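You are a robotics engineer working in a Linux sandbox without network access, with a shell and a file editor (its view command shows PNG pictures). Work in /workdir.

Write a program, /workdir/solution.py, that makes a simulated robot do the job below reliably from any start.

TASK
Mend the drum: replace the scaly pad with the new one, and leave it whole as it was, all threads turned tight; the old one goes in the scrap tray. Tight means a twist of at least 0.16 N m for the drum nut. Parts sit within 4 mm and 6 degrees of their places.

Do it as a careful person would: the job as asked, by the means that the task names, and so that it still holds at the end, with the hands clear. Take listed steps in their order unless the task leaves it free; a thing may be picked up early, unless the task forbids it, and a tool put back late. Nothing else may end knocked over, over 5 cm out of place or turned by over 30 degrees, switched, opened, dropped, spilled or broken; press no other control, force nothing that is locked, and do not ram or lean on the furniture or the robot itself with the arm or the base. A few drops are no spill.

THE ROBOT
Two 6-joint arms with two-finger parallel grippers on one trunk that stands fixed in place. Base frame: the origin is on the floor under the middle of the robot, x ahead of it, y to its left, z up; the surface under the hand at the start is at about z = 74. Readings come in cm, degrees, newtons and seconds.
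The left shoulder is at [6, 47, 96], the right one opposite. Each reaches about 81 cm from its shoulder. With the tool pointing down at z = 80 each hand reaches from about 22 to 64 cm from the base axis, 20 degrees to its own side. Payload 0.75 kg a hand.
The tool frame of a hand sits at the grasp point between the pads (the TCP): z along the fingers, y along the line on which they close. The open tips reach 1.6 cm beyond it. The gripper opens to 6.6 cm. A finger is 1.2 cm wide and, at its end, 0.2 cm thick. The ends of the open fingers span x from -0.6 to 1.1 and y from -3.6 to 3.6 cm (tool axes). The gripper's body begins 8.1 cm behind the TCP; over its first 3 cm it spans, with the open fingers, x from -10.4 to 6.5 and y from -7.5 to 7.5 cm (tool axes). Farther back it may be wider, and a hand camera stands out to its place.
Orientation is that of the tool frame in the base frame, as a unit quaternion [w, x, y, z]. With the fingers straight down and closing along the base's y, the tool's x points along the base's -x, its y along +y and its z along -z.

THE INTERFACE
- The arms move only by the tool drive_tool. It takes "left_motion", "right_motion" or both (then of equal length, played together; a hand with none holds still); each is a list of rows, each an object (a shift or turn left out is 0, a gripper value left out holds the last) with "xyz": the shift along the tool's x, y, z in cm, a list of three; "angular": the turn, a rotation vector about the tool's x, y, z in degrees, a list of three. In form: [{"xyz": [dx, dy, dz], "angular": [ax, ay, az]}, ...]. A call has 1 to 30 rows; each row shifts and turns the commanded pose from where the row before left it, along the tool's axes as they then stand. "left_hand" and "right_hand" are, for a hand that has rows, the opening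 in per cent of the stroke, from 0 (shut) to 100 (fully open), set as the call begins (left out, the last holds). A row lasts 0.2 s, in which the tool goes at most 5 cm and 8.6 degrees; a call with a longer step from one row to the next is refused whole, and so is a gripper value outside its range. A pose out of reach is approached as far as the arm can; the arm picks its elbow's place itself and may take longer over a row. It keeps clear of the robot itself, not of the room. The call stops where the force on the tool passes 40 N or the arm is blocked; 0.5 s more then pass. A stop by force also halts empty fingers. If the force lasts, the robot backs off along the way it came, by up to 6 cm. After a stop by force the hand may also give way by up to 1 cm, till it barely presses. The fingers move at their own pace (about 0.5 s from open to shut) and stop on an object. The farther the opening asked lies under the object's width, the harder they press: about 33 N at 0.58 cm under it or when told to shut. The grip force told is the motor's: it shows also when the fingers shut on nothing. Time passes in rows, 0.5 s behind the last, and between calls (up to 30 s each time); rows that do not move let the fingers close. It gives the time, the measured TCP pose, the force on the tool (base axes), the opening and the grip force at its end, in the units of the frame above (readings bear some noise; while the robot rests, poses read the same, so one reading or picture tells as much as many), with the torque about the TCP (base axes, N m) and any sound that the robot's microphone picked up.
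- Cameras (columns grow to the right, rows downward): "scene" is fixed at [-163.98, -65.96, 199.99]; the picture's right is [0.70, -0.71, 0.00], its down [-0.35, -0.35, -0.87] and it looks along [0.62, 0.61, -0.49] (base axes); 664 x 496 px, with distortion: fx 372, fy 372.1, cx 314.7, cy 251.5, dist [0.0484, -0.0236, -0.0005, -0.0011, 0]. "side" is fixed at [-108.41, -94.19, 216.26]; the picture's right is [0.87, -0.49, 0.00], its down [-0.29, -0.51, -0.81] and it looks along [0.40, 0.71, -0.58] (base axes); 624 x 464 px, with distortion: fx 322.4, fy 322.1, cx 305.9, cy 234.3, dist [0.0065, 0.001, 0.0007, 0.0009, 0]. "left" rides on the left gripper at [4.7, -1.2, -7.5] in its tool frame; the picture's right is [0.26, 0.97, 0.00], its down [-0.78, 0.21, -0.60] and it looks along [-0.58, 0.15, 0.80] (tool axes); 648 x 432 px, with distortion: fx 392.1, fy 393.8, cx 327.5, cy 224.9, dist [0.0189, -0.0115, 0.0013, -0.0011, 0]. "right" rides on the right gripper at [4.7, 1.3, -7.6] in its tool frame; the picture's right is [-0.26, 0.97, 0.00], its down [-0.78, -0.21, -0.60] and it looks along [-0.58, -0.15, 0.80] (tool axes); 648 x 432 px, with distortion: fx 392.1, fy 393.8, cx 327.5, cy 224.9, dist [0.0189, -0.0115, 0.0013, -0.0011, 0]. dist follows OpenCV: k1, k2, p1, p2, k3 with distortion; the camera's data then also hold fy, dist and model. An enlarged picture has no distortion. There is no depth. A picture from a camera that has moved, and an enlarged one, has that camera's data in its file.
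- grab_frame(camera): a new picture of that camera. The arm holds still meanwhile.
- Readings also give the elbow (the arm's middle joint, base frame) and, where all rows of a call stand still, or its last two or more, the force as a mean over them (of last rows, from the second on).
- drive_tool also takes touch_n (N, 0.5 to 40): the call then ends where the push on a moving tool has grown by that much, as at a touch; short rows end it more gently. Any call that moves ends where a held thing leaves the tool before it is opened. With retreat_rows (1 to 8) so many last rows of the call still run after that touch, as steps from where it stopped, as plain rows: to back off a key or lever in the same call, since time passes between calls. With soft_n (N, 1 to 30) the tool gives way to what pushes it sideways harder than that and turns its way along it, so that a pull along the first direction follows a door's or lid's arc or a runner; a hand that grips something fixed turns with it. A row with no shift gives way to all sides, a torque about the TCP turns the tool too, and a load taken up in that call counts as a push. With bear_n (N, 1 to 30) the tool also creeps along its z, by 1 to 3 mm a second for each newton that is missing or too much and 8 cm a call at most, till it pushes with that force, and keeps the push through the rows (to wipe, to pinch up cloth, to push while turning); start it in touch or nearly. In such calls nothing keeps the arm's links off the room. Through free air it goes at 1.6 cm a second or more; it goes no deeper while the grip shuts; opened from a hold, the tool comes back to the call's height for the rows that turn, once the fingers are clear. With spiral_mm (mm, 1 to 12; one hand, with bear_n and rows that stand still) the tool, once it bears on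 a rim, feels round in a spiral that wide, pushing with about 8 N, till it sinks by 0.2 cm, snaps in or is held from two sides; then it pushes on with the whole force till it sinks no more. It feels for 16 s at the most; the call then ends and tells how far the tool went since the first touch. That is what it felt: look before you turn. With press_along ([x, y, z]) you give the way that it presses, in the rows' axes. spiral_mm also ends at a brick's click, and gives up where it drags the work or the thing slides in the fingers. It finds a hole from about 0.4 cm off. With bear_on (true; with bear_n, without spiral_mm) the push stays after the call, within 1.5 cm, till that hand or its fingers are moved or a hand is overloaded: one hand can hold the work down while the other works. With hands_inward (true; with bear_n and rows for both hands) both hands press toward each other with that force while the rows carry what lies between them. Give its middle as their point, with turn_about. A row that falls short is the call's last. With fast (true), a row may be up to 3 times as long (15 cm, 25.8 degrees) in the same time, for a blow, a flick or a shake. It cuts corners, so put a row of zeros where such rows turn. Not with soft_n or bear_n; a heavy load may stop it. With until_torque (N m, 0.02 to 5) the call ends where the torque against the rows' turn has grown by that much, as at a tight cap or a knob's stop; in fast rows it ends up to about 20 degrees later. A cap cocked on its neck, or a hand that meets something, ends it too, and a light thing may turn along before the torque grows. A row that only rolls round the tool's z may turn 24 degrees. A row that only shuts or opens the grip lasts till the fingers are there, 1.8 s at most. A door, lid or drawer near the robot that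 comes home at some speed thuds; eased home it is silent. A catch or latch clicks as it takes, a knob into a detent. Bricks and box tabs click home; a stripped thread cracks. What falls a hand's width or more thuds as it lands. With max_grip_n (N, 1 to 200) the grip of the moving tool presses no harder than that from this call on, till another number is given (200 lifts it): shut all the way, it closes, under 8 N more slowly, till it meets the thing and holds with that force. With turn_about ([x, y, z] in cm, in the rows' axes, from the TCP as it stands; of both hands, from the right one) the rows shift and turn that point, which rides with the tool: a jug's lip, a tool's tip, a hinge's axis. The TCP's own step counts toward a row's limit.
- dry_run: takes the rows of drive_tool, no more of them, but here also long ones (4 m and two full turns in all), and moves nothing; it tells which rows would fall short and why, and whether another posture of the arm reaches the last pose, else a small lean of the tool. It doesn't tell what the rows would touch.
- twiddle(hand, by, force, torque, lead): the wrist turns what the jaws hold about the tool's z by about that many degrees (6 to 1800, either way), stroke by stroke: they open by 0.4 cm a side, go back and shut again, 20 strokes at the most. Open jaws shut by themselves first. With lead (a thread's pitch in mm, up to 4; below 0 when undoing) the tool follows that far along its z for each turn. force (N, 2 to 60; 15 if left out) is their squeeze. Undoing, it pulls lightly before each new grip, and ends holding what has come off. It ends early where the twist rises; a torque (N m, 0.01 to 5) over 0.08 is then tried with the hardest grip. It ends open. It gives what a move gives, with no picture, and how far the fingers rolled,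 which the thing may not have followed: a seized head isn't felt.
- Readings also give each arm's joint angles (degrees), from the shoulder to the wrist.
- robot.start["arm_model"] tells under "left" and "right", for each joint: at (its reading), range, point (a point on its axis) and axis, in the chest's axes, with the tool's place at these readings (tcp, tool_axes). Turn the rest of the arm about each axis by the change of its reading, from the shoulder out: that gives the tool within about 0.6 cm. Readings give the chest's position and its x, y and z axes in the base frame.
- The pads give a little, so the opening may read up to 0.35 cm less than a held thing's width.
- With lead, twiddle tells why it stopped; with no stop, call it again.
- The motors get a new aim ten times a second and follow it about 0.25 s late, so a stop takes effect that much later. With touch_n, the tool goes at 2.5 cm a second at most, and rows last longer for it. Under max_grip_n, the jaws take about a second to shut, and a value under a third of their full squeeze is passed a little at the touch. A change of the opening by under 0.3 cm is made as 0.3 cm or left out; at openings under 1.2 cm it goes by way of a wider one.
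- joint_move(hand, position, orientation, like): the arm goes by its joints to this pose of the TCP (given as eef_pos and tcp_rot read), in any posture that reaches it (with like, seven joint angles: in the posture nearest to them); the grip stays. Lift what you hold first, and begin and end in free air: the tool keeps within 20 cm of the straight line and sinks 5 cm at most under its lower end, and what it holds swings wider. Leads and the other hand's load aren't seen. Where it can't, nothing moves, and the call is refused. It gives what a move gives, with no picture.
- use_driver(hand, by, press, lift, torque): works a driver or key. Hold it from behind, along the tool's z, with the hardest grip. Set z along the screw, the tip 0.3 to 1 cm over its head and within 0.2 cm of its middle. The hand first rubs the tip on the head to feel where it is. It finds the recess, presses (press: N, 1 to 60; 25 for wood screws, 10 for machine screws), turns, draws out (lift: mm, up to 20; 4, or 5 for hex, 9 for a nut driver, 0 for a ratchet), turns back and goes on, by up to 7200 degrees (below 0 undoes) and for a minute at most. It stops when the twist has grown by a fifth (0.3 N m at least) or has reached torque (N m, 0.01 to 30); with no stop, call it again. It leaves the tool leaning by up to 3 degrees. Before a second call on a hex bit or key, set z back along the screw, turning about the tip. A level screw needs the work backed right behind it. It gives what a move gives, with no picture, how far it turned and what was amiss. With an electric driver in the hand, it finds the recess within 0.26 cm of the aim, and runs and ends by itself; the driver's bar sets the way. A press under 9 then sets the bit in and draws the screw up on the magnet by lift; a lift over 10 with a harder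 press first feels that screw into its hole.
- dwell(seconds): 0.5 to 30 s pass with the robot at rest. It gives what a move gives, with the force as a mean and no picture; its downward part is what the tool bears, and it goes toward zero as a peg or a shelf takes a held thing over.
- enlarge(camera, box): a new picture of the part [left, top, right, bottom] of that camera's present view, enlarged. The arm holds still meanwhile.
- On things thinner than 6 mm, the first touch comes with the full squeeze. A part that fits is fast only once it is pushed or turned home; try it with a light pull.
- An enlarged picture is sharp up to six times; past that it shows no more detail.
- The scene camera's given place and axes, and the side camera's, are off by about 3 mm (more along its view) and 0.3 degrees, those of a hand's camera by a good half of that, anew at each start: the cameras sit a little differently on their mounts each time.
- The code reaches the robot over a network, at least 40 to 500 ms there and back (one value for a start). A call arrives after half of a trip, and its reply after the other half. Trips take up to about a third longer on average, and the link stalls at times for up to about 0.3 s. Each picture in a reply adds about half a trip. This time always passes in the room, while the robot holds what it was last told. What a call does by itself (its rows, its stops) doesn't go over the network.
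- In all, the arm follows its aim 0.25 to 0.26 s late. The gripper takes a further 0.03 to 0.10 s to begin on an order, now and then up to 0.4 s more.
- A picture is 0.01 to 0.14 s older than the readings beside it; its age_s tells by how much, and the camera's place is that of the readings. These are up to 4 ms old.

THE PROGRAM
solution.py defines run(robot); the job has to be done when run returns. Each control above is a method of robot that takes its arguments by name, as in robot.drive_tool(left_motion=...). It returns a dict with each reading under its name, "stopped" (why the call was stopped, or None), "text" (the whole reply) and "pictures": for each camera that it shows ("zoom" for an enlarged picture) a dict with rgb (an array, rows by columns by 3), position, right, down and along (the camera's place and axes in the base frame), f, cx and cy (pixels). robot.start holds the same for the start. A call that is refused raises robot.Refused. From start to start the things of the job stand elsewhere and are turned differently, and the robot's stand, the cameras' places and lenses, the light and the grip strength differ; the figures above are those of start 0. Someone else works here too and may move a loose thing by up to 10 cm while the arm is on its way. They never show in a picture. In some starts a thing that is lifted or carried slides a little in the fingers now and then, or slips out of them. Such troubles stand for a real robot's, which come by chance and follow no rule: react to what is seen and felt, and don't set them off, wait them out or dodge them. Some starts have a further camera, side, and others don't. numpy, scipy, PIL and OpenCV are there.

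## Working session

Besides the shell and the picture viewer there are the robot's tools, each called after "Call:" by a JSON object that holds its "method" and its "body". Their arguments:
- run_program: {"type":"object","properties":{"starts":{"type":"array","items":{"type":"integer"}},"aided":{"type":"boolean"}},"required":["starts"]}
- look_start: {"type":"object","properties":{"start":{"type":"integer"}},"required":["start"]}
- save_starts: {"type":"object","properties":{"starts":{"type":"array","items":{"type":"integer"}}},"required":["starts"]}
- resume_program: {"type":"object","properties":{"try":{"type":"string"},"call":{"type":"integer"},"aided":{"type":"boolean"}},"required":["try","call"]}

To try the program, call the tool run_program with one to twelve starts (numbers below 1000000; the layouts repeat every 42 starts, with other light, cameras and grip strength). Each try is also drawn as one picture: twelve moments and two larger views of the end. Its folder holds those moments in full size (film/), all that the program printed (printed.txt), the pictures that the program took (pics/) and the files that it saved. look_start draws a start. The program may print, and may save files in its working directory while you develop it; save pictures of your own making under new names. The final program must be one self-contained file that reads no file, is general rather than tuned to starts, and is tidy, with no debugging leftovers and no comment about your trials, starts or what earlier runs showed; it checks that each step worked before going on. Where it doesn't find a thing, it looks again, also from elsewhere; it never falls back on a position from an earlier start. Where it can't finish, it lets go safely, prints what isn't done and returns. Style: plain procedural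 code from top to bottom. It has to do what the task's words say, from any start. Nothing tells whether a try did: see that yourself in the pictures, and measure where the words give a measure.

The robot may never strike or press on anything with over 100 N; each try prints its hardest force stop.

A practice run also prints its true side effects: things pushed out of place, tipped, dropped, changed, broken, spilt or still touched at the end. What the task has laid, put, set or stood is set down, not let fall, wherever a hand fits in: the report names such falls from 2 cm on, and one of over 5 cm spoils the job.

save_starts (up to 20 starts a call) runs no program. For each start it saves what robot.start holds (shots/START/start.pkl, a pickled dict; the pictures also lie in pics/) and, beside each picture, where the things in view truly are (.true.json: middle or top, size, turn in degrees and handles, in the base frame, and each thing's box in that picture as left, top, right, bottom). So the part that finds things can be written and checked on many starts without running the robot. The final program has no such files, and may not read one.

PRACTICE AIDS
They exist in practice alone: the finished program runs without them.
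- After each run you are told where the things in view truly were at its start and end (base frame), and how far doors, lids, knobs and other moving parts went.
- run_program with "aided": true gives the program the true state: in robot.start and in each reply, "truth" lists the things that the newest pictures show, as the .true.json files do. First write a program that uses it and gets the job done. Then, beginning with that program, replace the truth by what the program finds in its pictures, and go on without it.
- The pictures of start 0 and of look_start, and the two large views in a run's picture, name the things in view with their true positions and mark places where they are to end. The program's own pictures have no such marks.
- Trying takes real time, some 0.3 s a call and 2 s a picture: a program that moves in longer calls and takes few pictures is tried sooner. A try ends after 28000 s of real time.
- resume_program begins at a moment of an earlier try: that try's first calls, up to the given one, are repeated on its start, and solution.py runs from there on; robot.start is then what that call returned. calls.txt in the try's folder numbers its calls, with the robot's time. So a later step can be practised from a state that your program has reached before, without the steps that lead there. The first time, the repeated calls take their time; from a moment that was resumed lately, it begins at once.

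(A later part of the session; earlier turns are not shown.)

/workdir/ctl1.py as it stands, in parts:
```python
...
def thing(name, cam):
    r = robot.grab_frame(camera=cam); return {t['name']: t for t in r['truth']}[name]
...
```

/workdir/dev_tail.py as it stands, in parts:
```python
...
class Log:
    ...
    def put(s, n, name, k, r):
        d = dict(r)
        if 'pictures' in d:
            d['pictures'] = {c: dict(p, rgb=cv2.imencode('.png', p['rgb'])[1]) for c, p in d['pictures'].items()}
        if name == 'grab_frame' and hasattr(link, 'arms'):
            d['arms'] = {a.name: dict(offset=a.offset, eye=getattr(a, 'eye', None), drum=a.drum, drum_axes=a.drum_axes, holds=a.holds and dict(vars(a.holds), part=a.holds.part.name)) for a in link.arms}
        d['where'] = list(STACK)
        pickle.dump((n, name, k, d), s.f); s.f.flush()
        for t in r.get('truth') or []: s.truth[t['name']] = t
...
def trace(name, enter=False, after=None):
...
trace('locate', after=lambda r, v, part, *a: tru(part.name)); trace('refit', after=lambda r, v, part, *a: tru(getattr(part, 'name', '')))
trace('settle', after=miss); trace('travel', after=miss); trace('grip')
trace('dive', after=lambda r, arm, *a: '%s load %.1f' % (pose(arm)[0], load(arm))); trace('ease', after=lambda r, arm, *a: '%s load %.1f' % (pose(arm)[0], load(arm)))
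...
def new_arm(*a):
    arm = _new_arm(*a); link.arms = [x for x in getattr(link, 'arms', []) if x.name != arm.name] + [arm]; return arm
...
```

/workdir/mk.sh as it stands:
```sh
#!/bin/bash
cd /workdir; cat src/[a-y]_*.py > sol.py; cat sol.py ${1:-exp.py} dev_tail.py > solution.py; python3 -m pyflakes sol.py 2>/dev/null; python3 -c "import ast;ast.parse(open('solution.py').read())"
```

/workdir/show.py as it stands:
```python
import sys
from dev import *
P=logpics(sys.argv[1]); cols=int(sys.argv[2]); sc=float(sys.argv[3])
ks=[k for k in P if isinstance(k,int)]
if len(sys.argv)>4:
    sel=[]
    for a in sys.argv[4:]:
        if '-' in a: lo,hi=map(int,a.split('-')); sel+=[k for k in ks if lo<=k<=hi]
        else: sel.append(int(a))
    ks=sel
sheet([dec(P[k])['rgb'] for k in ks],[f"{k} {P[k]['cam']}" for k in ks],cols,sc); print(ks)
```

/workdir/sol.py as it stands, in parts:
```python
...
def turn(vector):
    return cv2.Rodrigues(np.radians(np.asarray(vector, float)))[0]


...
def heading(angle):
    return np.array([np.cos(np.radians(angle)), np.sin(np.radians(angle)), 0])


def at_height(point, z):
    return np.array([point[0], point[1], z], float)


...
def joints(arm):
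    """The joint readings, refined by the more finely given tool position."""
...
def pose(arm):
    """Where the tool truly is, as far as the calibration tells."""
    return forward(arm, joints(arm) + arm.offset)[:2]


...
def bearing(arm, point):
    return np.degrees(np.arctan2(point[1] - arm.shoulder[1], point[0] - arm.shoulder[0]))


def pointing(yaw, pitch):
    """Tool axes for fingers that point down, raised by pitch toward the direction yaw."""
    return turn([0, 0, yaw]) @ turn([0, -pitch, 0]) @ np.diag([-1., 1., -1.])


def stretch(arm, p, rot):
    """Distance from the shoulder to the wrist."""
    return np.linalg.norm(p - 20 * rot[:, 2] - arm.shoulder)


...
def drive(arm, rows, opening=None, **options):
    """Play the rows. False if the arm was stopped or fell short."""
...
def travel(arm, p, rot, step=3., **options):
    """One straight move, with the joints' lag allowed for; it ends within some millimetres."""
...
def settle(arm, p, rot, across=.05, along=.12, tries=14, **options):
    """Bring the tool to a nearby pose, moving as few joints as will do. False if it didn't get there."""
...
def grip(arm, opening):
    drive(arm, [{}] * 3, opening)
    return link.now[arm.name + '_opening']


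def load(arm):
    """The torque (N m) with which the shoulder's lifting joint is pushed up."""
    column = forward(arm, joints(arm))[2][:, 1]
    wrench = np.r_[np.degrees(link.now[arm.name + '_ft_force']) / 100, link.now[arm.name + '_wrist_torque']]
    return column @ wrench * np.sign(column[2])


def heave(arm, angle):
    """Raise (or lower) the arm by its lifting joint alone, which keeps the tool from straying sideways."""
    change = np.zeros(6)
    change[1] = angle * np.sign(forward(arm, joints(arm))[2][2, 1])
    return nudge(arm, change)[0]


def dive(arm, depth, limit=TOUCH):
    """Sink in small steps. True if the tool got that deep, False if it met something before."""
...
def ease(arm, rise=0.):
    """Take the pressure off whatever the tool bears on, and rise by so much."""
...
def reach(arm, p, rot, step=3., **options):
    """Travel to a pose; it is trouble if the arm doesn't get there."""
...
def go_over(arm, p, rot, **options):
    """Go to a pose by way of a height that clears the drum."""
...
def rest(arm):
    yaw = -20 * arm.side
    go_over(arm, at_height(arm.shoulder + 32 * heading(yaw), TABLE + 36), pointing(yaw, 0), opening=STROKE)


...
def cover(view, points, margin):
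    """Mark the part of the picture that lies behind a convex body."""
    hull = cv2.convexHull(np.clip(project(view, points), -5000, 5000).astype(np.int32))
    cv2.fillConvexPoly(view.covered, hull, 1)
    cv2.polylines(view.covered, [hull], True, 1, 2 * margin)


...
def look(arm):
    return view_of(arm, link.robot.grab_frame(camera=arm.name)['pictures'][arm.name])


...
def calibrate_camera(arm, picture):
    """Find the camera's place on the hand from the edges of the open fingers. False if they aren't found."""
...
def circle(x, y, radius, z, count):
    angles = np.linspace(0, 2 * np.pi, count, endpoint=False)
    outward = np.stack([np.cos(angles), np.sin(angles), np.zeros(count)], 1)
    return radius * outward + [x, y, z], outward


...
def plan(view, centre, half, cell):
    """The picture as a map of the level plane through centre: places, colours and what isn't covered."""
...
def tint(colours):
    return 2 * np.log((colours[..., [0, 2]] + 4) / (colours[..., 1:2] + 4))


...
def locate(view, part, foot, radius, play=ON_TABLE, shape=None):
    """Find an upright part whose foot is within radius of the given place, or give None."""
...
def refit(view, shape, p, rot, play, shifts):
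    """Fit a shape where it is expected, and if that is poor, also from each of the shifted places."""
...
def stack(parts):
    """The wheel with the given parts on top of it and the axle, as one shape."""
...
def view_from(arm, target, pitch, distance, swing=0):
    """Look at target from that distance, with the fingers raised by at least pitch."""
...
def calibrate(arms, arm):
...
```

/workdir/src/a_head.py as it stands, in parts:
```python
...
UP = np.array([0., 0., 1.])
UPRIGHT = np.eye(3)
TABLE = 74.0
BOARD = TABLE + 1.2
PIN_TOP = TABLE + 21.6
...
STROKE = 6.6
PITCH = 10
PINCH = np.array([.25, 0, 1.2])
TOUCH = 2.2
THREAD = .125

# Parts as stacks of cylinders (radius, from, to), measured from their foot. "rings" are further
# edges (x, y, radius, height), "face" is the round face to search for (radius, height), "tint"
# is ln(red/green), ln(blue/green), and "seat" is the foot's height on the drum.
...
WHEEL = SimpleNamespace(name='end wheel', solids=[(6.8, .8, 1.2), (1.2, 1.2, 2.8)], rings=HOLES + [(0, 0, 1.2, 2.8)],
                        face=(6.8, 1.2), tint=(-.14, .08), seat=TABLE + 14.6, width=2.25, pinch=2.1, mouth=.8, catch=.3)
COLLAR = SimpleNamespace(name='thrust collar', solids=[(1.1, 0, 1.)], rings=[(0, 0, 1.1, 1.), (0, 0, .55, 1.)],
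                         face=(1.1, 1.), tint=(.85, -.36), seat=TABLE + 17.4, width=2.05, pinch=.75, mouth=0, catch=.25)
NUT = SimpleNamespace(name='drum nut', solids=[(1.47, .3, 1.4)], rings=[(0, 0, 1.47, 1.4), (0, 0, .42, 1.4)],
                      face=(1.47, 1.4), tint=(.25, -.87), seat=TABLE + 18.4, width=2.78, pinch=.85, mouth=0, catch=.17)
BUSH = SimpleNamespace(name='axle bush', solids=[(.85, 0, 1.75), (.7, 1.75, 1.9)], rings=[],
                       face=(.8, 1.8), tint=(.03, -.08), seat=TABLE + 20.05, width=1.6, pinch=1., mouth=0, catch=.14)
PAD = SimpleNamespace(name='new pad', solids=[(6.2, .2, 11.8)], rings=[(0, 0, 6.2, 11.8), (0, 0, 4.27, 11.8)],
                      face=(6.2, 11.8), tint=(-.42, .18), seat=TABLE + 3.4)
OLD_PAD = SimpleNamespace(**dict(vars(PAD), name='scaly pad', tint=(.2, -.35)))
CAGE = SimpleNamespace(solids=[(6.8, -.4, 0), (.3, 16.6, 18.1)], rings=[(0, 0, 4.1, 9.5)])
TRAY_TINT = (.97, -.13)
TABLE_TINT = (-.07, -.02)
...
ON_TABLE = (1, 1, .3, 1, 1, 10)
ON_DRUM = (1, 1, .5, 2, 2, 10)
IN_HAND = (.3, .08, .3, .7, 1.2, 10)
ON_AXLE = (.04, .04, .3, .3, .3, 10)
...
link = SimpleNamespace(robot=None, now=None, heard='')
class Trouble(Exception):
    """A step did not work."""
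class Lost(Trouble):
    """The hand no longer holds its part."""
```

View /workdir/tmp/m.png

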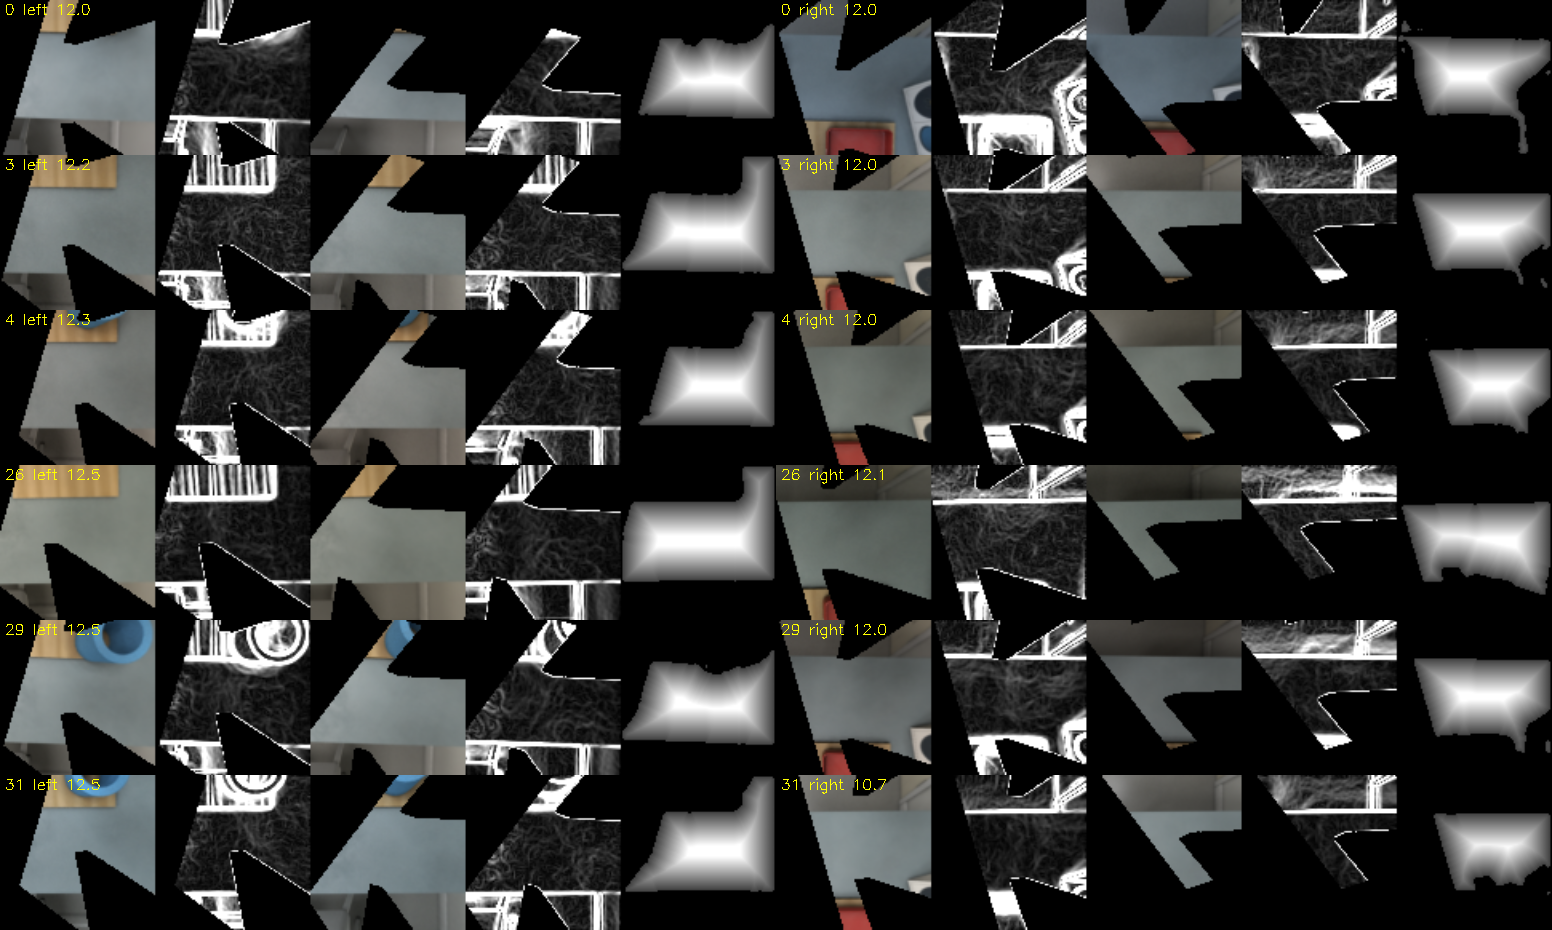

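```bash
cd /workdir; grep -v "fine\|err" runs/016_start1/printed.txt | cut -c1-220; grep -v "fine\|err" runs/013_start1/printed.txt | cut -c1-220 | tail -24;  python3 show.py runs/016_start1 4 .55
```

```text
10 grip 1.76 3.5 [39.12 14.78 86.21] ['stopped in row 3 (left hand): the held thing left the tool; the commanded pose is now the measured one']
1.68 1.1
    [('new pad', [36.0, 11.5, 84.3], 2, -87.0)]
    [('new pad', [35.2, 11.3, 104.6], 1, -87.0)]
16 ['left hand out of reach, approached as far as the arm can: row 7 (row 7: the arm is stretched; short by 0.8 cm and 0.0 degrees)']
{'name': 'new pad', 'centre': [36.4, -6.4, 95.0], 'size': [12.4, 12.4, 12.0], 'yaw': -97.0, 'tilt': 1, 'foot_top_z': [88.9, 101.1]} [41.08 -3.25  5.45]
    [('new pad', [36.5, -5.9, 94.4], 1, -97.0), ('drum cage', [36.5, -6.0, 85.5], 0, -89.0)]
1.68 1.0 [1.2, -1.4, -2.0]
    [('new pad', [36.6, -5.9, 93.6], 1, -97.0), ('drum cage', [36.5, -6.0, 85.5], 0, -89.0)]
1.68 0.8 [-2.6, 3.8, -0.5]
    [('new pad', [36.5, -6.1, 93.0], 3, -96.0), ('drum cage', [36.5, -6.0, 85.5], 0, -89.0)]
1.68 0.9 [1.8, -2.9, 2.0]
    [('new pad', [36.6, -6.0, 92.3], 3, -97.0), ('drum cage', [36.5, -6.0, 85.5], 0, -89.0)]
1.76 4.1 [0.7, -0.7, 1.4]
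    [('new pad', [36.5, -5.9, 91.4], 2, -97.0), ('drum cage', [36.5, -6.0, 85.5], 0, -89.0)]
1.8 4.5 [1.2, -1.6, 1.2]
    [('new pad', [36.6, -5.9, 90.2], 3, -97.0), ('drum cage', [36.5, -6.0, 85.5], 0, -89.0)]
1.8 4.3 [1.1, -1.9, 1.1]
    [('new pad', [36.6, -5.9, 88.4], 3, -97.0), ('drum cage', [36.5, -6.0, 85.5], 0, -89.0)]
1.8 5.5 [0.2, 0.0, 2.6]
    [('new pad', [36.6, -5.9, 86.4], 3, -96.0), ('drum cage', [36.5, -6.0, 85.5], 0, -89.0)]
1.8 5.3 [-0.2, -1.7, 2.2]
    [('new pad', [36.6, -5.9, 84.8], 3, -96.0), ('drum cage', [36.6, -6.0, 85.6], 1, -89.0)]
1.8 6.2 [-0.1, -0.8, 1.8]
    [('new pad', [36.6, -5.9, 83.8], 3, -96.0), ('drum cage', [36.7, -5.9, 85.6], 1, -89.0)]
1.8 5.3 [-2.0, 0.1, 1.1]
8 rel right [ 36.35 -58.25  77.24] [-1.6, 0.6, 0.5] 2.24 []
    [('end wheel', [35.2, -58.7, 75.8], 2, -164.0)]
10 grip 4.64 0.1 [ 36.42 -58.28  77.16] []
11 rel right [ 35.76 -58.24  85.37] [-0.2, 0.7, -2.8] 4.64 []
    [('end wheel', [35.3, -58.8, 75.4], 0, -164.0)]
25 grip 1.88 18.1 [40.36 -8.97 88.6 ] []
    [('scaly pad', [36.4, -6.1, 83.5], 1, -86.0), ('drum cage', [36.5, -6.1, 85.6], 1, -88.0)]
27 rel right [40.22 -9.59 89.66] [0.9, 0.5, -6.0] 1.84 []
    [('scaly pad', [36.3, -6.5, 84.7], 3, -88.0), ('drum cage', [36.3, -6.7, 85.9], 4, -90.0)]
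29 rel right [40.21 -9.76 92.58] [1.2, 0.5, -5.7] 1.84 []
    [('scaly pad', [36.2, -6.6, 87.6], 3, -88.0), ('drum cage', [36.3, -6.6, 85.8], 4, -90.0)]
31 rel right [40.28 -9.8  95.53] [0.0, 0.8, -5.0] 1.84 []
    [('scaly pad', [36.2, -6.7, 90.5], 2, -87.0), ('drum cage', [36.3, -6.5, 85.7], 3, -90.0)]
33 rel right [40.28 -9.84 98.98] [-1.0, -0.9, -3.8] 1.52 []
    [('scaly pad', [36.2, -6.7, 94.1], 2, -87.0), ('drum cage', [36.5, -6.0, 85.5], 0, -89.0)]
35 rel right [ 40.28  -9.87 101.79] [-0.7, 0.3, -3.9] 1.04 []
    [('scaly pad', [36.3, -6.7, 96.9], 3, -88.0), ('drum cage', [36.5, -6.1, 85.5], 1, -89.0)]
37 rel right [ 40.09  -9.92 104.54] [-0.9, 0.4, -3.8] 0.96 []
    [('scaly pad', [36.1, -6.7, 99.6], 3, -88.0), ('drum cage', [36.6, -6.1, 85.6], 1, -89.0)]
39 rel right [ 40.27  -9.9  107.74] [-0.8, -0.5, -2.7] 0.92 []
    [('scaly pad', [36.2, -6.6, 102.8], 3, -88.0), ('drum cage', [36.5, -6.0, 85.5], 0, -89.0)]
[1, 2, 13, 15, 18, 21, 24, 27, 30, 32, 36, 38, 41, 43, 45]
```

View /workdir/tmp/m.png

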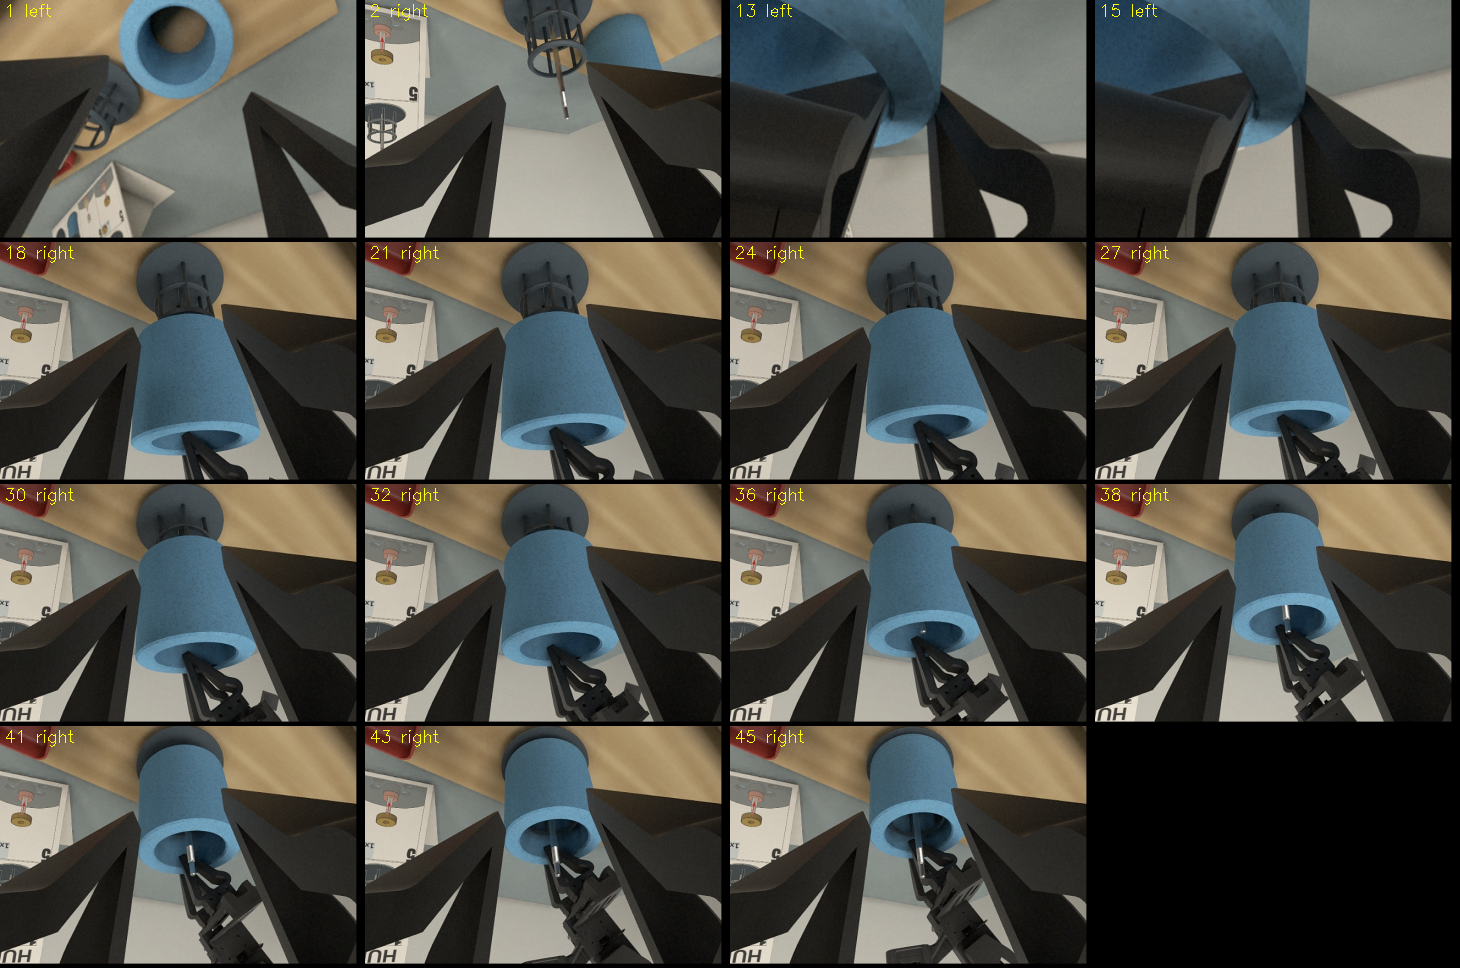

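```bash
cd /workdir; cat > src/e_survey.py <<'E'


# ---------------------------------------------------------------- the surroundings

def bare_table(views, centre):
    """A map round centre: its places, and how far from each the smooth, bare table top goes on."""
    bare, rough = False, False
    for view in views:
        places, colours, free = plan(view, centre, 24, .5)
        free = cv2.erode(free.astype(np.uint8), np.ones((3, 3)), borderValue=0) > 0
        shades, tints = np.log(colours + 4), tint(colours)
        slope = np.hypot(cv2.Sobel(shades, cv2.CV_32F, 1, 0), cv2.Sobel(shades, cv2.CV_32F, 0, 1)).max(2) / 8
        near = free & (np.linalg.norm(places - centre, axis=2) < 11) & (np.linalg.norm(tints - TABLE_TINT, axis=2) < .4)
        usual = np.median(tints[near], axis=0) if near.any() else TABLE_TINT
        bare = bare | free & (np.linalg.norm(tints - usual, axis=2) < .08)
        rough = rough | free & (slope > .014)
    return places, .5 * cv2.distanceTransform(cv2.medianBlur(np.uint8(bare & ~rough), 3), cv2.DIST_L2, 5)


def choose_places(arm, parts, tall):
    """Give each part a free place on the table beside the board, well away from the tall thing."""
    centre = at_height(arm.drum + [0, 52 * arm.side, 0], TABLE)
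    views = []
    for swing in (-12, 12, 0, -25, 25):
        target = at_height(arm.shoulder + 36 * heading(bearing(arm, centre) + swing), TABLE)
        views.append(view_from(arm, target, -10, 40))
        places, room = bare_table(views, centre)
        away = np.linalg.norm((places - arm.shoulder)[..., :2], axis=2)
        room *= (places[..., 0] > 31) & (away > 28) & (away < 50) & (np.linalg.norm((places - tall)[..., :2], axis=2) > 18)
        for part in parts:
            size = part.face[0]
            score = np.minimum(room - size, 3.5) - .04 * np.abs(away - 31 - 2 * size)
            best = np.unravel_index(score.argmax(), score.shape)
            part.place = places[best] if room[best] > size + 2 else None
            room = np.minimum(room, np.linalg.norm(places - places[best], axis=2) - size - 1)
        if len(views) > 1 and all(part.place is not None for part in parts):
            return
    raise Trouble('there is no free place on the table for the parts')


def search(arm, part, foot, radius, shape=None, play=ON_TABLE):
    """Find an upright part near a place, looking from further sides if need be."""
    distance = 20 + 2.6 * part.face[0]
    for x, y in ((0, 0), (0, 1), (0, -1), (1, 0), (-1, 0), (1, 1), (1, -1)):
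        target = foot + part.face[1] * UP + .6 * radius * np.array([x, y, 0])
        found = locate(view_from(arm, target, 0, distance), part, foot, radius, play, shape)
        if found and found.seen > .55:
            return found
    raise Trouble('the %s was not found' % part.name)


def find_tray(arm):
    """The middle of the scrap tray's floor."""
    for x, y in ((0, 26), (0, 33), (0, 19), (7, 26), (-7, 26)):
        centre = at_height(arm.drum + [x, y * arm.side, 0], BOARD + 2.2)
        places, colours, free = plan(view_from(arm, centre, -5, 42), centre, 26, .4)
        red = np.uint8(free & (np.linalg.norm(tint(colours) - TRAY_TINT, axis=2) < .42))
        count, labels, stats, _ = cv2.connectedComponentsWithStats(cv2.morphologyEx(red, cv2.MORPH_OPEN, np.ones((3, 3))))
        if count > 1:
            patch = places[labels == 1 + stats[1:, cv2.CC_STAT_AREA].argmax()]
            middle, size, _ = cv2.minAreaRect(patch[:, :2].astype(np.float32))
            if 16.5 < min(size) and max(size) < 22:
                return at_height(middle, BOARD + .4)
    raise Trouble('the scrap tray was not found')
E
cat > src/f_parts.py <<'E'


# ---------------------------------------------------------------- the small parts and the wheel

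def on_axle(arm, z):
    """The point of the drum's axis at the height z, by this arm's last sight of the drum."""
    return arm.drum + (z - WHEEL.seat) * UP


def working(arm, place):
    return pointing(bearing(arm, place), PITCH)


def see_drum(arm, parts):
    """Measure the wheel from close above. parts are those that sit on it."""
    for _ in range(3):
        go_over(arm, on_axle(arm, PIN_TOP + 5), working(arm, arm.drum), opening=STROKE)
        view = look(arm)
        wheel = locate(view, WHEEL, arm.drum, 2.5, ON_DRUM, stack(parts))
        if wheel and np.linalg.norm(wheel.p - arm.drum) < 1.5:
            arm.drum = wheel.p
            return view, wheel
        arm.drum = (wheel or search(arm, WHEEL, arm.drum, 12, stack(parts), ON_DRUM)).p
    raise Trouble('the drum could not be measured')


def pinch(arm, part, foot, axes=UPRIGHT):
    """Come down on a part from above and grip it."""
    rot = working(arm, foot)
    p = foot + part.pinch * UP - rot @ PINCH
    reach(arm, p + 1.5 * UP, rot, 1.5, opening=part.width + 2)
    settle(arm, p + 1.5 * UP, rot, .2, .5, 3)
    settle(arm, p, rot, .08, .12, 8)
    p, rot = pose(arm)
    if abs(grip(arm, 0) - part.width) > .35:
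        grip(arm, part.width + 2)
        reach(arm, p + 5 * UP, rot, 1.5)
        raise Trouble('the fingers did not close on the %s as they should' % part.name)
    arm.holds = SimpleNamespace(part=part, p=rot.T @ (foot - p) * [1, 0, 1], rot=rot.T @ axes)


def held_foot(arm):
    p, rot = pose(arm)
    return p + rot @ arm.holds.p


def see_held(arm, view):
    """Measure how the part sits in the fingers, and mark what it hides in the view."""
    held = arm.holds
    if link.now[arm.name + '_opening'] < held.part.width - .6:
        raise Lost('the %s slipped out of the fingers' % held.part.name)
    shifts = [view.rot @ [x, 0, z] for x in (-.3, 0, .3) for z in (-.3, 0, .3, .6)]
    found = refit(view, held.part, view.tcp + view.rot @ held.p, view.rot @ held.rot, IN_HAND, shifts)
    if found:
        held.p, held.rot = view.rot.T @ (found.p - view.tcp), view.rot.T @ found.rot
    rims = [circle(0, 0, radius, z, 24)[0] for radius, low, high in held.part.solids for z in (low, high)]
    cover(view, view.tcp + (held.p + np.vstack(rims) @ held.rot.T) @ view.rot.T, 5)
    return found is not None


def carrying(arm, foot):
    """The tool's pose at which the held part stands upright with its foot at the given place."""
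    rot = working(arm, foot)
    rot = turn(np.degrees(np.cross(rot @ arm.holds.rot[:, 2], UP))) @ rot
    return foot - rot @ arm.holds.p, rot


def slide(arm, p, rot):
    """Go straight up or down in short steps, as along the axle. False if something is in the way."""
    start = pose(arm)[0][2]
    for z in np.linspace(start, p[2], int(np.ceil(abs(p[2] - start) / 1.4)) + 1)[1:]:
        travel(arm, at_height(p, z), rot, .7)
        settle(arm, at_height(p, z), rot, .15, .5, 2)
        if abs(load(arm)) > 2.5 * TOUCH:
            return False
    return True


def let_go(arm):
    """Open the fingers and rise clear of the part."""
    ease(arm)
    width, arm.holds = arm.holds.part.width, None
    grip(arm, width + 2)
    p, rot = pose(arm)
    reach(arm, p + 4 * UP, rot, 1.)


def lift_off(arm):
    """Draw the held part up off the axle."""
    part = arm.holds.part
    foot = at_height(arm.drum, PIN_TOP - part.mouth + .8)
    if not slide(arm, at_height(pose(arm)[0], (foot - pose(arm)[1] @ arm.holds.p)[2]), pose(arm)[1]):
        raise Trouble('the %s sticks on the axle' % part.name)
    reach(arm, *carrying(arm, at_height(foot, PIN_TOP + 3.5)))
    see_held(arm, look(arm))


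def set_down(arm):
    """Stand the held part on its place on the table."""
    part = arm.holds.part
    go_over(arm, *carrying(arm, part.place + 4 * UP))
    see_held(arm, look(arm))
    reach(arm, *carrying(arm, part.place + 1.2 * UP), 1.)
    if dive(arm, 2.5):
        raise Trouble('the %s did not meet the table' % part.name)
    part.place = held_foot(arm)
    let_go(arm)


def pick_up(arm, part):
    """Find a part on the table and lift it."""
    distance = 13 + part.face[0]
    for _ in range(4):
        view = view_from(arm, part.place + part.face[1] * UP, PITCH, distance)
        found = locate(view, part, part.place, 3)
        if found and np.linalg.norm(found.p - part.place) < 1.2:
            break
        part.place = (found or search(arm, part, part.place, 13)).p
    else:
        raise Trouble('the %s does not stay put' % part.name)
    part.place = found.p
    pinch(arm, part, found.p, found.rot)
    reach(arm, *carrying(arm, part.place + 4 * UP), 1.)
    see_held(arm, look(arm))


def thread_on(arm, below):
    """Get the hole of the held part over the axle's tip. below are the parts that sit on the wheel."""
    part = arm.holds.part
    tries = [(0, 0), (1, 0), (-1, 0), (0, 1), (0, -1), (0, 0), (2, 0), (-2, 0), (1.4, 1.2), (-1.4, -1.2),
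             (1.4, -1.2), (-1.4, 1.2), (0, 2), (0, -2), (3, 0), (-3, 0)]
    for number, (out, aside) in enumerate(tries):
        if number % 5 == 0:
            go_over(arm, *carrying(arm, on_axle(arm, PIN_TOP + 3.5)))
            view = look(arm)
            see_held(arm, view)
            if part is not WHEEL:
                wheel = locate(view, WHEEL, arm.drum, 1.5, ON_DRUM, stack(below))
                if wheel:
                    arm.drum = wheel.p
            reach(arm, *carrying(arm, on_axle(arm, PIN_TOP - part.mouth + 1.)), 1.)
        yaw = bearing(arm, arm.drum)
        aim = on_axle(arm, PIN_TOP - part.mouth + .4) + part.catch * (out * heading(yaw) + aside * heading(yaw + 90))
        settle(arm, *carrying(arm, aim), .05, .2, 8)
        if dive(arm, held_foot(arm)[2] - aim[2] + 1.):
            return
        ease(arm, aim[2] - held_foot(arm)[2] + .1)
    raise Trouble('the %s did not go onto the axle' % part.name)


def put_on(arm, below, rise=0.):
    """Thread the held part onto the axle and lower it till it rests, so much above its seat."""
    part = arm.holds.part
    thread_on(arm, below)
    rest_at = on_axle(arm, part.seat + rise)
    if held_foot(arm)[2] > rest_at[2] + 1:
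        slide(arm, *carrying(arm, rest_at + .5 * UP))
    dive(arm, 1.5)
    if abs(held_foot(arm)[2] - rest_at[2]) > .6:
        raise Trouble('the %s does not go down to its seat' % part.name)


# ---------------------------------------------------------------- bush and nut

def hold_down(arm):
    """Press on the wheel with the shut fingers, from the side."""
    yaw = bearing(arm, arm.drum) + 25 * arm.side
    p, rot = arm.drum + 3.8 * UP - 4.7 * heading(yaw), pointing(yaw, 58)
    go_over(arm, p - 9 * heading(yaw) + 3 * UP, rot, opening=0)
    reach(arm, p, rot, 1.5)
    settle(arm, p, rot, .25, .4, 3)
    if dive(arm, 2., 2 * TOUCH):
        raise Trouble('the second hand missed the wheel')


def withdraw(arm):
    ease(arm, .5)
    p, rot = pose(arm)
    reach(arm, p - 10 * rot[:, 2], rot)
    rest(arm)


def pull_bush(arm, helper):
    see_drum(arm, [COLLAR, NUT, BUSH])
    hold_down(helper)
    pinch(arm, BUSH, on_axle(arm, BUSH.seat))
    link.heard = ''
    for _ in range(14):
        heave(arm, .5)
        if 'pop' in link.heard or held_foot(arm)[2] > on_axle(arm, BUSH.seat + 1)[2]:
            break
    lift_off(arm)
    withdraw(helper)


def roll(arm, angle, lead=0., per_row=24, **options):
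    """Turn the hand clockwise about its own axis, and follow a thread of that lead."""
    count = int(np.ceil(abs(angle) / per_row))
    return drive(arm, [{'xyz': [0, 0, lead * angle / 360 / count], 'angular': [0, 0, angle / count]}] * count, **options)


def twist(arm):
    """The torque (N m) against a clockwise turn."""
    return -pose(arm)[1][:, 2] @ link.now[arm.name + '_wrist_torque']


def grip_nut(arm, height, wound):
    """Grip the nut from straight above, with the wrist wound to the given angle."""
    p = on_axle(arm, height + 1.7)
    if abs(wound - joints(arm)[5]) > 5:
        roll(arm, wound - joints(arm)[5])
    rot = pose(arm)[1]
    rot = turn(np.degrees(np.cross(rot[:, 2], -UP))) @ rot
    settle(arm, p, rot, .12, .2, 6)
    if abs(grip(arm, 0) - NUT.width) > .35:
        raise Trouble('the fingers did not close on the nut as they should')


def over_nut(arm, height):
    rot = pointing(bearing(arm, arm.drum), 0)
    reach(arm, on_axle(arm, height + 3.6), working(arm, arm.drum), 1.5, opening=NUT.width + 1.6)
    reach(arm, on_axle(arm, height + 2.), rot, 1.)


def leave_nut(arm):
    grip(arm, NUT.width + 1.6)
    roll(arm, -joints(arm)[5] + 1e-3)
    reach(arm, on_axle(arm, PIN_TOP + 3), working(arm, arm.drum), 1.5)


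def nut_height(arm):
    """How high the nut's foot stands on the axle."""
    view, wheel = see_drum(arm, [])
    nut = refit(view, NUT, wheel.p + (NUT.seat + .4 - WHEEL.seat) * UP, UPRIGHT, ON_AXLE, [z * UP for z in (-.4, .4)])
    if not nut:
        raise Trouble('the nut is not seen on the axle')
    return WHEEL.seat + nut.p[2] - wheel.p[2]


def unscrew(arm):
    """Turn the nut till it rests on the end of the thread."""
    for _ in range(3):
        height = nut_height(arm)
        strokes = int(np.ceil((NUT.seat + NUT_RUN - height) / THREAD * 360 / 300 + 1))
        over_nut(arm, height)
        for _ in range(max(strokes, 2)):
            grip_nut(arm, height, 150)
            roll(arm, -300, THREAD)
            height = min(height + THREAD * 300 / 360, NUT.seat + NUT_RUN)
            grip(arm, NUT.width + 1.6)
        leave_nut(arm)
        height = nut_height(arm)
        if height > NUT.seat + NUT_RUN - .15:
            return height
    raise Trouble('the nut does not come up the thread')


def tighten(arm):
    """Run the nut down the thread and tighten it."""
    height = nut_height(arm)
    over_nut(arm, height)
    idle = []
    for stroke in range(12):
        grip_nut(arm, height, -150)
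        while joints(arm)[5] < 130:
            fast = height > NUT.seat + 2.5 * THREAD
            before = joints(arm)[5]
            if idle and twist(arm) > np.median(idle) + .07:
                roll(arm, 4, THREAD)
            else:
                roll(arm, min(150 - before, 100 if fast else 15), THREAD, 24 if fast else 15, until_torque=.2)
                idle.append(twist(arm))
            height -= THREAD * (joints(arm)[5] - before) / 360
            if twist(arm) > np.median(idle) + TIGHT:
                link.now = link.robot.dwell(seconds=.5)
                if twist(arm) > np.median(idle) + TIGHT - .03:
                    leave_nut(arm)
                    if nut_height(arm) > NUT.seat + .25:
                        raise Trouble('the nut jams above its seat')
                    return
        grip(arm, NUT.width + 1.6)
    leave_nut(arm)
    raise Trouble('the nut does not get tight')


def press_home(arm):
    """Push the bush down till it snaps in."""
    for _ in range(20):
        if 'snap' in link.heard:
            return
        if load(arm) > 6 * TOUCH:
            break
        heave(arm, -.4)
    raise Trouble('the bush does not snap in')
E
cat > src/g_pads.py <<'E'


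# ---------------------------------------------------------------- the pads

def pad_grip(arm):
    """From a pad's foot to the tool that pinches its wall, and the tool's axes: the same on the whole way."""
    yaw = bearing(arm, arm.drum)
    for _ in range(3):
        wall = 5.25 * heading(yaw + 90 * arm.side)
        yaw = bearing(arm, arm.drum + wall)
    for pitch in range(30, 61, 3):
        rot = pointing(yaw, pitch)
        offset = at_height(wall - rot @ [.05, 0, .6], 9.75 + heading(pitch) @ [1.6, .9, 0])
        if stretch(arm, at_height(arm.drum, PIN_TOP + 2) + offset, rot) < 58.3:
            break
    return offset, rot


def pinch_pad(arm, pad, foot, opening):
    offset, rot = pad_grip(arm)
    go_over(arm, foot + offset + 4 * UP, rot, opening=4)
    settle(arm, foot + offset + 3.5 * UP, rot, .3, .6, 2)
    reach(arm, foot + offset, rot, 1.)
    settle(arm, foot + offset, rot, .1, .15, 6)
    p, rot = pose(arm)
    for _ in range(2):
        try:
            grip(arm, opening)
        except Lost:
            continue
    arm.holds = SimpleNamespace(part=pad, p=rot.T @ (foot - p), rot=rot.T)
    return offset, rot


def leave_pad(arm):
    ease(arm)
    arm.holds = None
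    grip(arm, 3.6)
    p, rot = pose(arm)
    reach(arm, p + 4 * UP - 1.5 * rot[:, 2], rot, 1.)
    reach(arm, at_height(p - 4 * rot[:, 2], max(p[2] + 8, PIN_TOP + 4)), rot)


def see_pad(arm, pad, foot, radius):
    """Measure a standing pad, from nearly straight above."""
    for _ in range(4):
        found = search(arm, pad, foot, radius, play=ON_DRUM)
        if np.linalg.norm((found.p - foot)[:2]) < 2:
            return found.p
        foot = found.p
    raise Trouble('the %s does not stay put' % pad.name)


def scrap_pad(arm):
    tray = find_tray(arm)
    foot = see_pad(arm, OLD_PAD, on_axle(arm, OLD_PAD.seat), 4)
    offset, rot = pinch_pad(arm, OLD_PAD, foot, 1.6)
    slide(arm, foot + offset + 10.5 * UP, rot)
    reach(arm, at_height(foot, PIN_TOP + 2) + offset, rot, 1.5)
    reach(arm, at_height(tray, PIN_TOP + 2) + offset, rot, 2.)
    reach(arm, tray + offset + 4.5 * UP, rot, 2.)
    settle(arm, tray + offset + 1.2 * UP, rot, .3, .4, 4)
    dive(arm, 2.5)
    leave_pad(arm)
    see_pad(arm, OLD_PAD, tray, 4)


def see_cage(arm):
    """Measure the bare cage."""
    view = view_from(arm, on_axle(arm, PAD.seat + 8), PITCH, 28)
    shifts = [.5 * heading(angle) for angle in range(0, 360, 60)]
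    cage = refit(view, CAGE, on_axle(arm, PAD.seat), UPRIGHT, ON_DRUM, shifts)
    return cage


def fit_pad(arm, observer):
    see_cage(observer)
    rest(observer)
    see_cage(arm)
    foot = see_pad(arm, PAD, PAD.place, 13)
    offset, rot = pinch_pad(arm, PAD, foot, 1.78)
    reach(arm, foot + offset + 3 * UP, rot, 1.)
    reach(arm, at_height(foot, PIN_TOP + 2) + offset, rot, 2.)
    reach(arm, on_axle(arm, PIN_TOP + 2) + offset, rot, 2.)
    reach(arm, on_axle(arm, PAD.seat + 11.5) + offset, rot, 1.5)
    settle(arm, on_axle(arm, PAD.seat + 10.5) + offset, rot, .08, .3, 8)
    look(arm)
    for swing in (-25, 25):
        view_from(observer, on_axle(observer, PAD.seat + 12), 20, 38, swing)
    slide(arm, on_axle(arm, PAD.seat + .6) + offset, rot)
    dive(arm, 1.5)
    leave_pad(arm)
    look(observer)
    rest(observer)
E
cat > src/h_job.py <<'E'


# ---------------------------------------------------------------- the job

def take_off(arm, part, on_wheel, height=None):
    _, wheel = see_drum(arm, on_wheel)
    pinch(arm, part, on_axle(arm, height or part.seat), wheel.rot if part is WHEEL else UPRIGHT)
    lift_off(arm)
    set_down(arm)


def prepare(left, right):
    for arm in (left, right):
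        if not calibrate_camera(arm, link.robot.start['pictures'][arm.name]):
            raise Trouble('the fingers are not seen')
    for arm in (left, right):
        rest(arm)
    calibrate([left, right], left)
    PAD.place = search(left, PAD, at_height(left.drum + [0, 25, 0], BOARD), 22).p
    rest(left)
    calibrate([left, right], right)
    rest(right)
    worker, helper = sorted((left, right), key=lambda arm: np.linalg.norm(arm.drum - arm.shoulder))
    choose_places(worker, [WHEEL, NUT, COLLAR, BUSH], PAD.place)
    return worker, helper


def strip(worker, helper):
    pull_bush(worker, helper)
    set_down(worker)
    take_off(worker, NUT, [], unscrew(worker))
    take_off(worker, COLLAR, [COLLAR])
    take_off(worker, WHEEL, [])
    rest(worker)


def rebuild(worker):
    see_cage(worker)
    pick_up(worker, WHEEL)
    put_on(worker, [])
    let_go(worker)
    pick_up(worker, COLLAR)
    put_on(worker, [])
    let_go(worker)
    pick_up(worker, NUT)
    put_on(worker, [COLLAR], NUT_RUN)
    let_go(worker)
    tighten(worker)
    pick_up(worker, BUSH)
    link.heard = ''
    put_on(worker, [COLLAR, NUT])
    press_home(worker)
    let_go(worker)
    see_drum(worker, [COLLAR, NUT, BUSH])
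    rest(worker)


def run(robot):
    link.robot, link.now = robot, robot.start
    left, right = new_arm('left', robot.start), new_arm('right', robot.start)
    try:
        worker, helper = prepare(left, right)
        strip(worker, helper)
        scrap_pad(right)
        fit_pad(left, right)
        rest(left)
        rebuild(worker)
    except Trouble as trouble:
        print('Not done:', trouble)
E
python3 - <<'E'
import re
s=open('/workdir/src/a_head.py').read()
s=s.replace("THREAD = .125\n","THREAD = .125\nNUT_RUN = .8\nTIGHT = .27\n")
open('/workdir/src/a_head.py','w').write(s)
E
cat > exp.py <<'E'
TRACE_ENTER = ['calibrate', 'choose_places', 'search', 'find_tray', 'see_drum', 'pinch', 'lift_off', 'set_down', 'pick_up', 'thread_on', 'put_on', 'hold_down', 'pull_bush', 'unscrew', 'tighten', 'press_home', 'nut_height', 'pinch_pad', 'scrap_pad', 'fit_pad', 'see_cage', 'let_go', 'slide']
E
python3 - <<'E'
s=open('/workdir/dev_tail.py').read()
s=s.replace("trace('settle', after=miss)","trace('roll', after=lambda r, arm, *a: 'j5 %.0f twist %.2f load %.1f %s' % (joints(arm)[5], twist(arm), load(arm), pose(arm)[0])); trace('see_held', after=lambda r, arm, *a: '%s %s' % (arm.holds.p, np.round(np.degrees(arm.holds.rot[:2, 2]), 1)))\ntrace('settle', after=miss)")
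open('/workdir/dev_tail.py','w').write(s)
E
./mk.sh
```

```text
(no output)
```

Call:
{"method": "run_program", "body": {"starts": [0,3], "aided": true}}

```text
start 0: the program ran to its end; ended at 123 s after 72 calls; force stops 1, the hardest at 40 N; side effects: dr wheel is still touched; dr bush is still touched; dr bush does not stay where it was left; picture: runs/026_start0/film.png
truly, at the start (base frame, cm): new pad middle [49.1, 24.1, 81.2], turned -151.0 degrees; end wheel middle [41.5, -6.0, 90.0], turned -90.0 degrees; scaly pad middle [41.5, -6.0, 83.4], turned -90.0 degrees; scrap top [41.0, -32.5, 75.6], turned -90.0 degrees; drum cage middle [41.5, -6.0, 85.5], turned -90.0 degrees; drum kit board middle [37.0, -6.0, 75.5], turned -90.0 degrees; scrap tray middle [41.0, -32.5, 76.9], turned -90.0 degrees
truly, at the end (base frame, cm): new pad middle [49.1, 24.1, 81.2], turned -152.0 degrees; end wheel middle [41.5, -6.0, 88.9], turned -91.0 degrees; thrust collar middle [41.5, -6.0, 90.8], turned -91.0 degrees; drum nut middle [41.5, -6.1, 93.1], turned -90.0 degrees; axle bush middle [40.8, -6.0, 98.2], turned -88.0 degrees; scaly pad middle [41.5, -6.1, 82.9], turned -91.0 degrees; scrap top [41.0, -32.5, 75.6], turned -90.0 degrees; drum cage middle [41.5, -6.1, 85.5], turned -90.0 degrees; drum kit board middle [37.0, -6.0, 75.5], turned -90.0 degrees; scrap tray middle [41.0, -32.5, 76.9], turned -90.0 degrees; drum leaflet middle [70.1, -36.6, 87.3], turned -104.0 degrees
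Not done: the axle bush sticks on the axle
calls 72 clock 122.6 cpu 5

start 3: the program ran to its end; ended at 109 s after 64 calls; force stops 0; side effects: dr bush is still touched; picture: runs/026_start3/film.png
truly, at the start (base frame, cm): new pad middle [41.5, 21.0, 81.2], turned -139.0 degrees; end wheel middle [41.5, 4.0, 90.0], turned -90.0 degrees; thrust collar middle [41.5, 4.0, 91.9], turned -90.0 degrees; drum nut middle [41.5, 4.0, 93.1], turned -90.0 degrees; axle bush middle [41.5, 4.0, 95.0], turned -90.0 degrees; scaly pad middle [41.5, 4.0, 83.4], turned -90.0 degrees; scrap top [41.0, -22.5, 75.6], turned -90.0 degrees; drum cage middle [41.5, 4.0, 85.5], turned -90.0 degrees; drum kit board middle [37.0, 4.0, 75.5], turned -90.0 degrees; scrap tray middle [41.0, -22.5, 76.9], turned -90.0 degrees
truly, at the end (base frame, cm): new pad middle [41.5, 21.0, 81.2], turned -139.0 degrees; end wheel middle [41.4, 4.0, 88.6], turned -90.0 degrees; thrust collar middle [41.4, 4.0, 90.5], turned -83.0 degrees; drum nut middle [41.5, 4.0, 93.1], turned -91.0 degrees; axle bush middle [41.1, 3.7, 97.0], turned -91.0 degrees; scaly pad middle [41.4, 4.0, 82.7], turned -90.0 degrees; scrap top [41.0, -22.5, 75.6], turned -90.0 degrees; drum cage middle [41.5, 4.0, 85.5], turned -91.0 degrees; drum kit board middle [37.0, 4.0, 75.5], turned -90.0 degrees; scrap tray middle [41.0, -22.5, 76.9], turned -90.0 degrees; drum leaflet middle [71.3, -21.0, 87.3], turned -106.0 degrees
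Not done: the axle bush sticks on the axle
calls 64 clock 108.4 cpu 4
```

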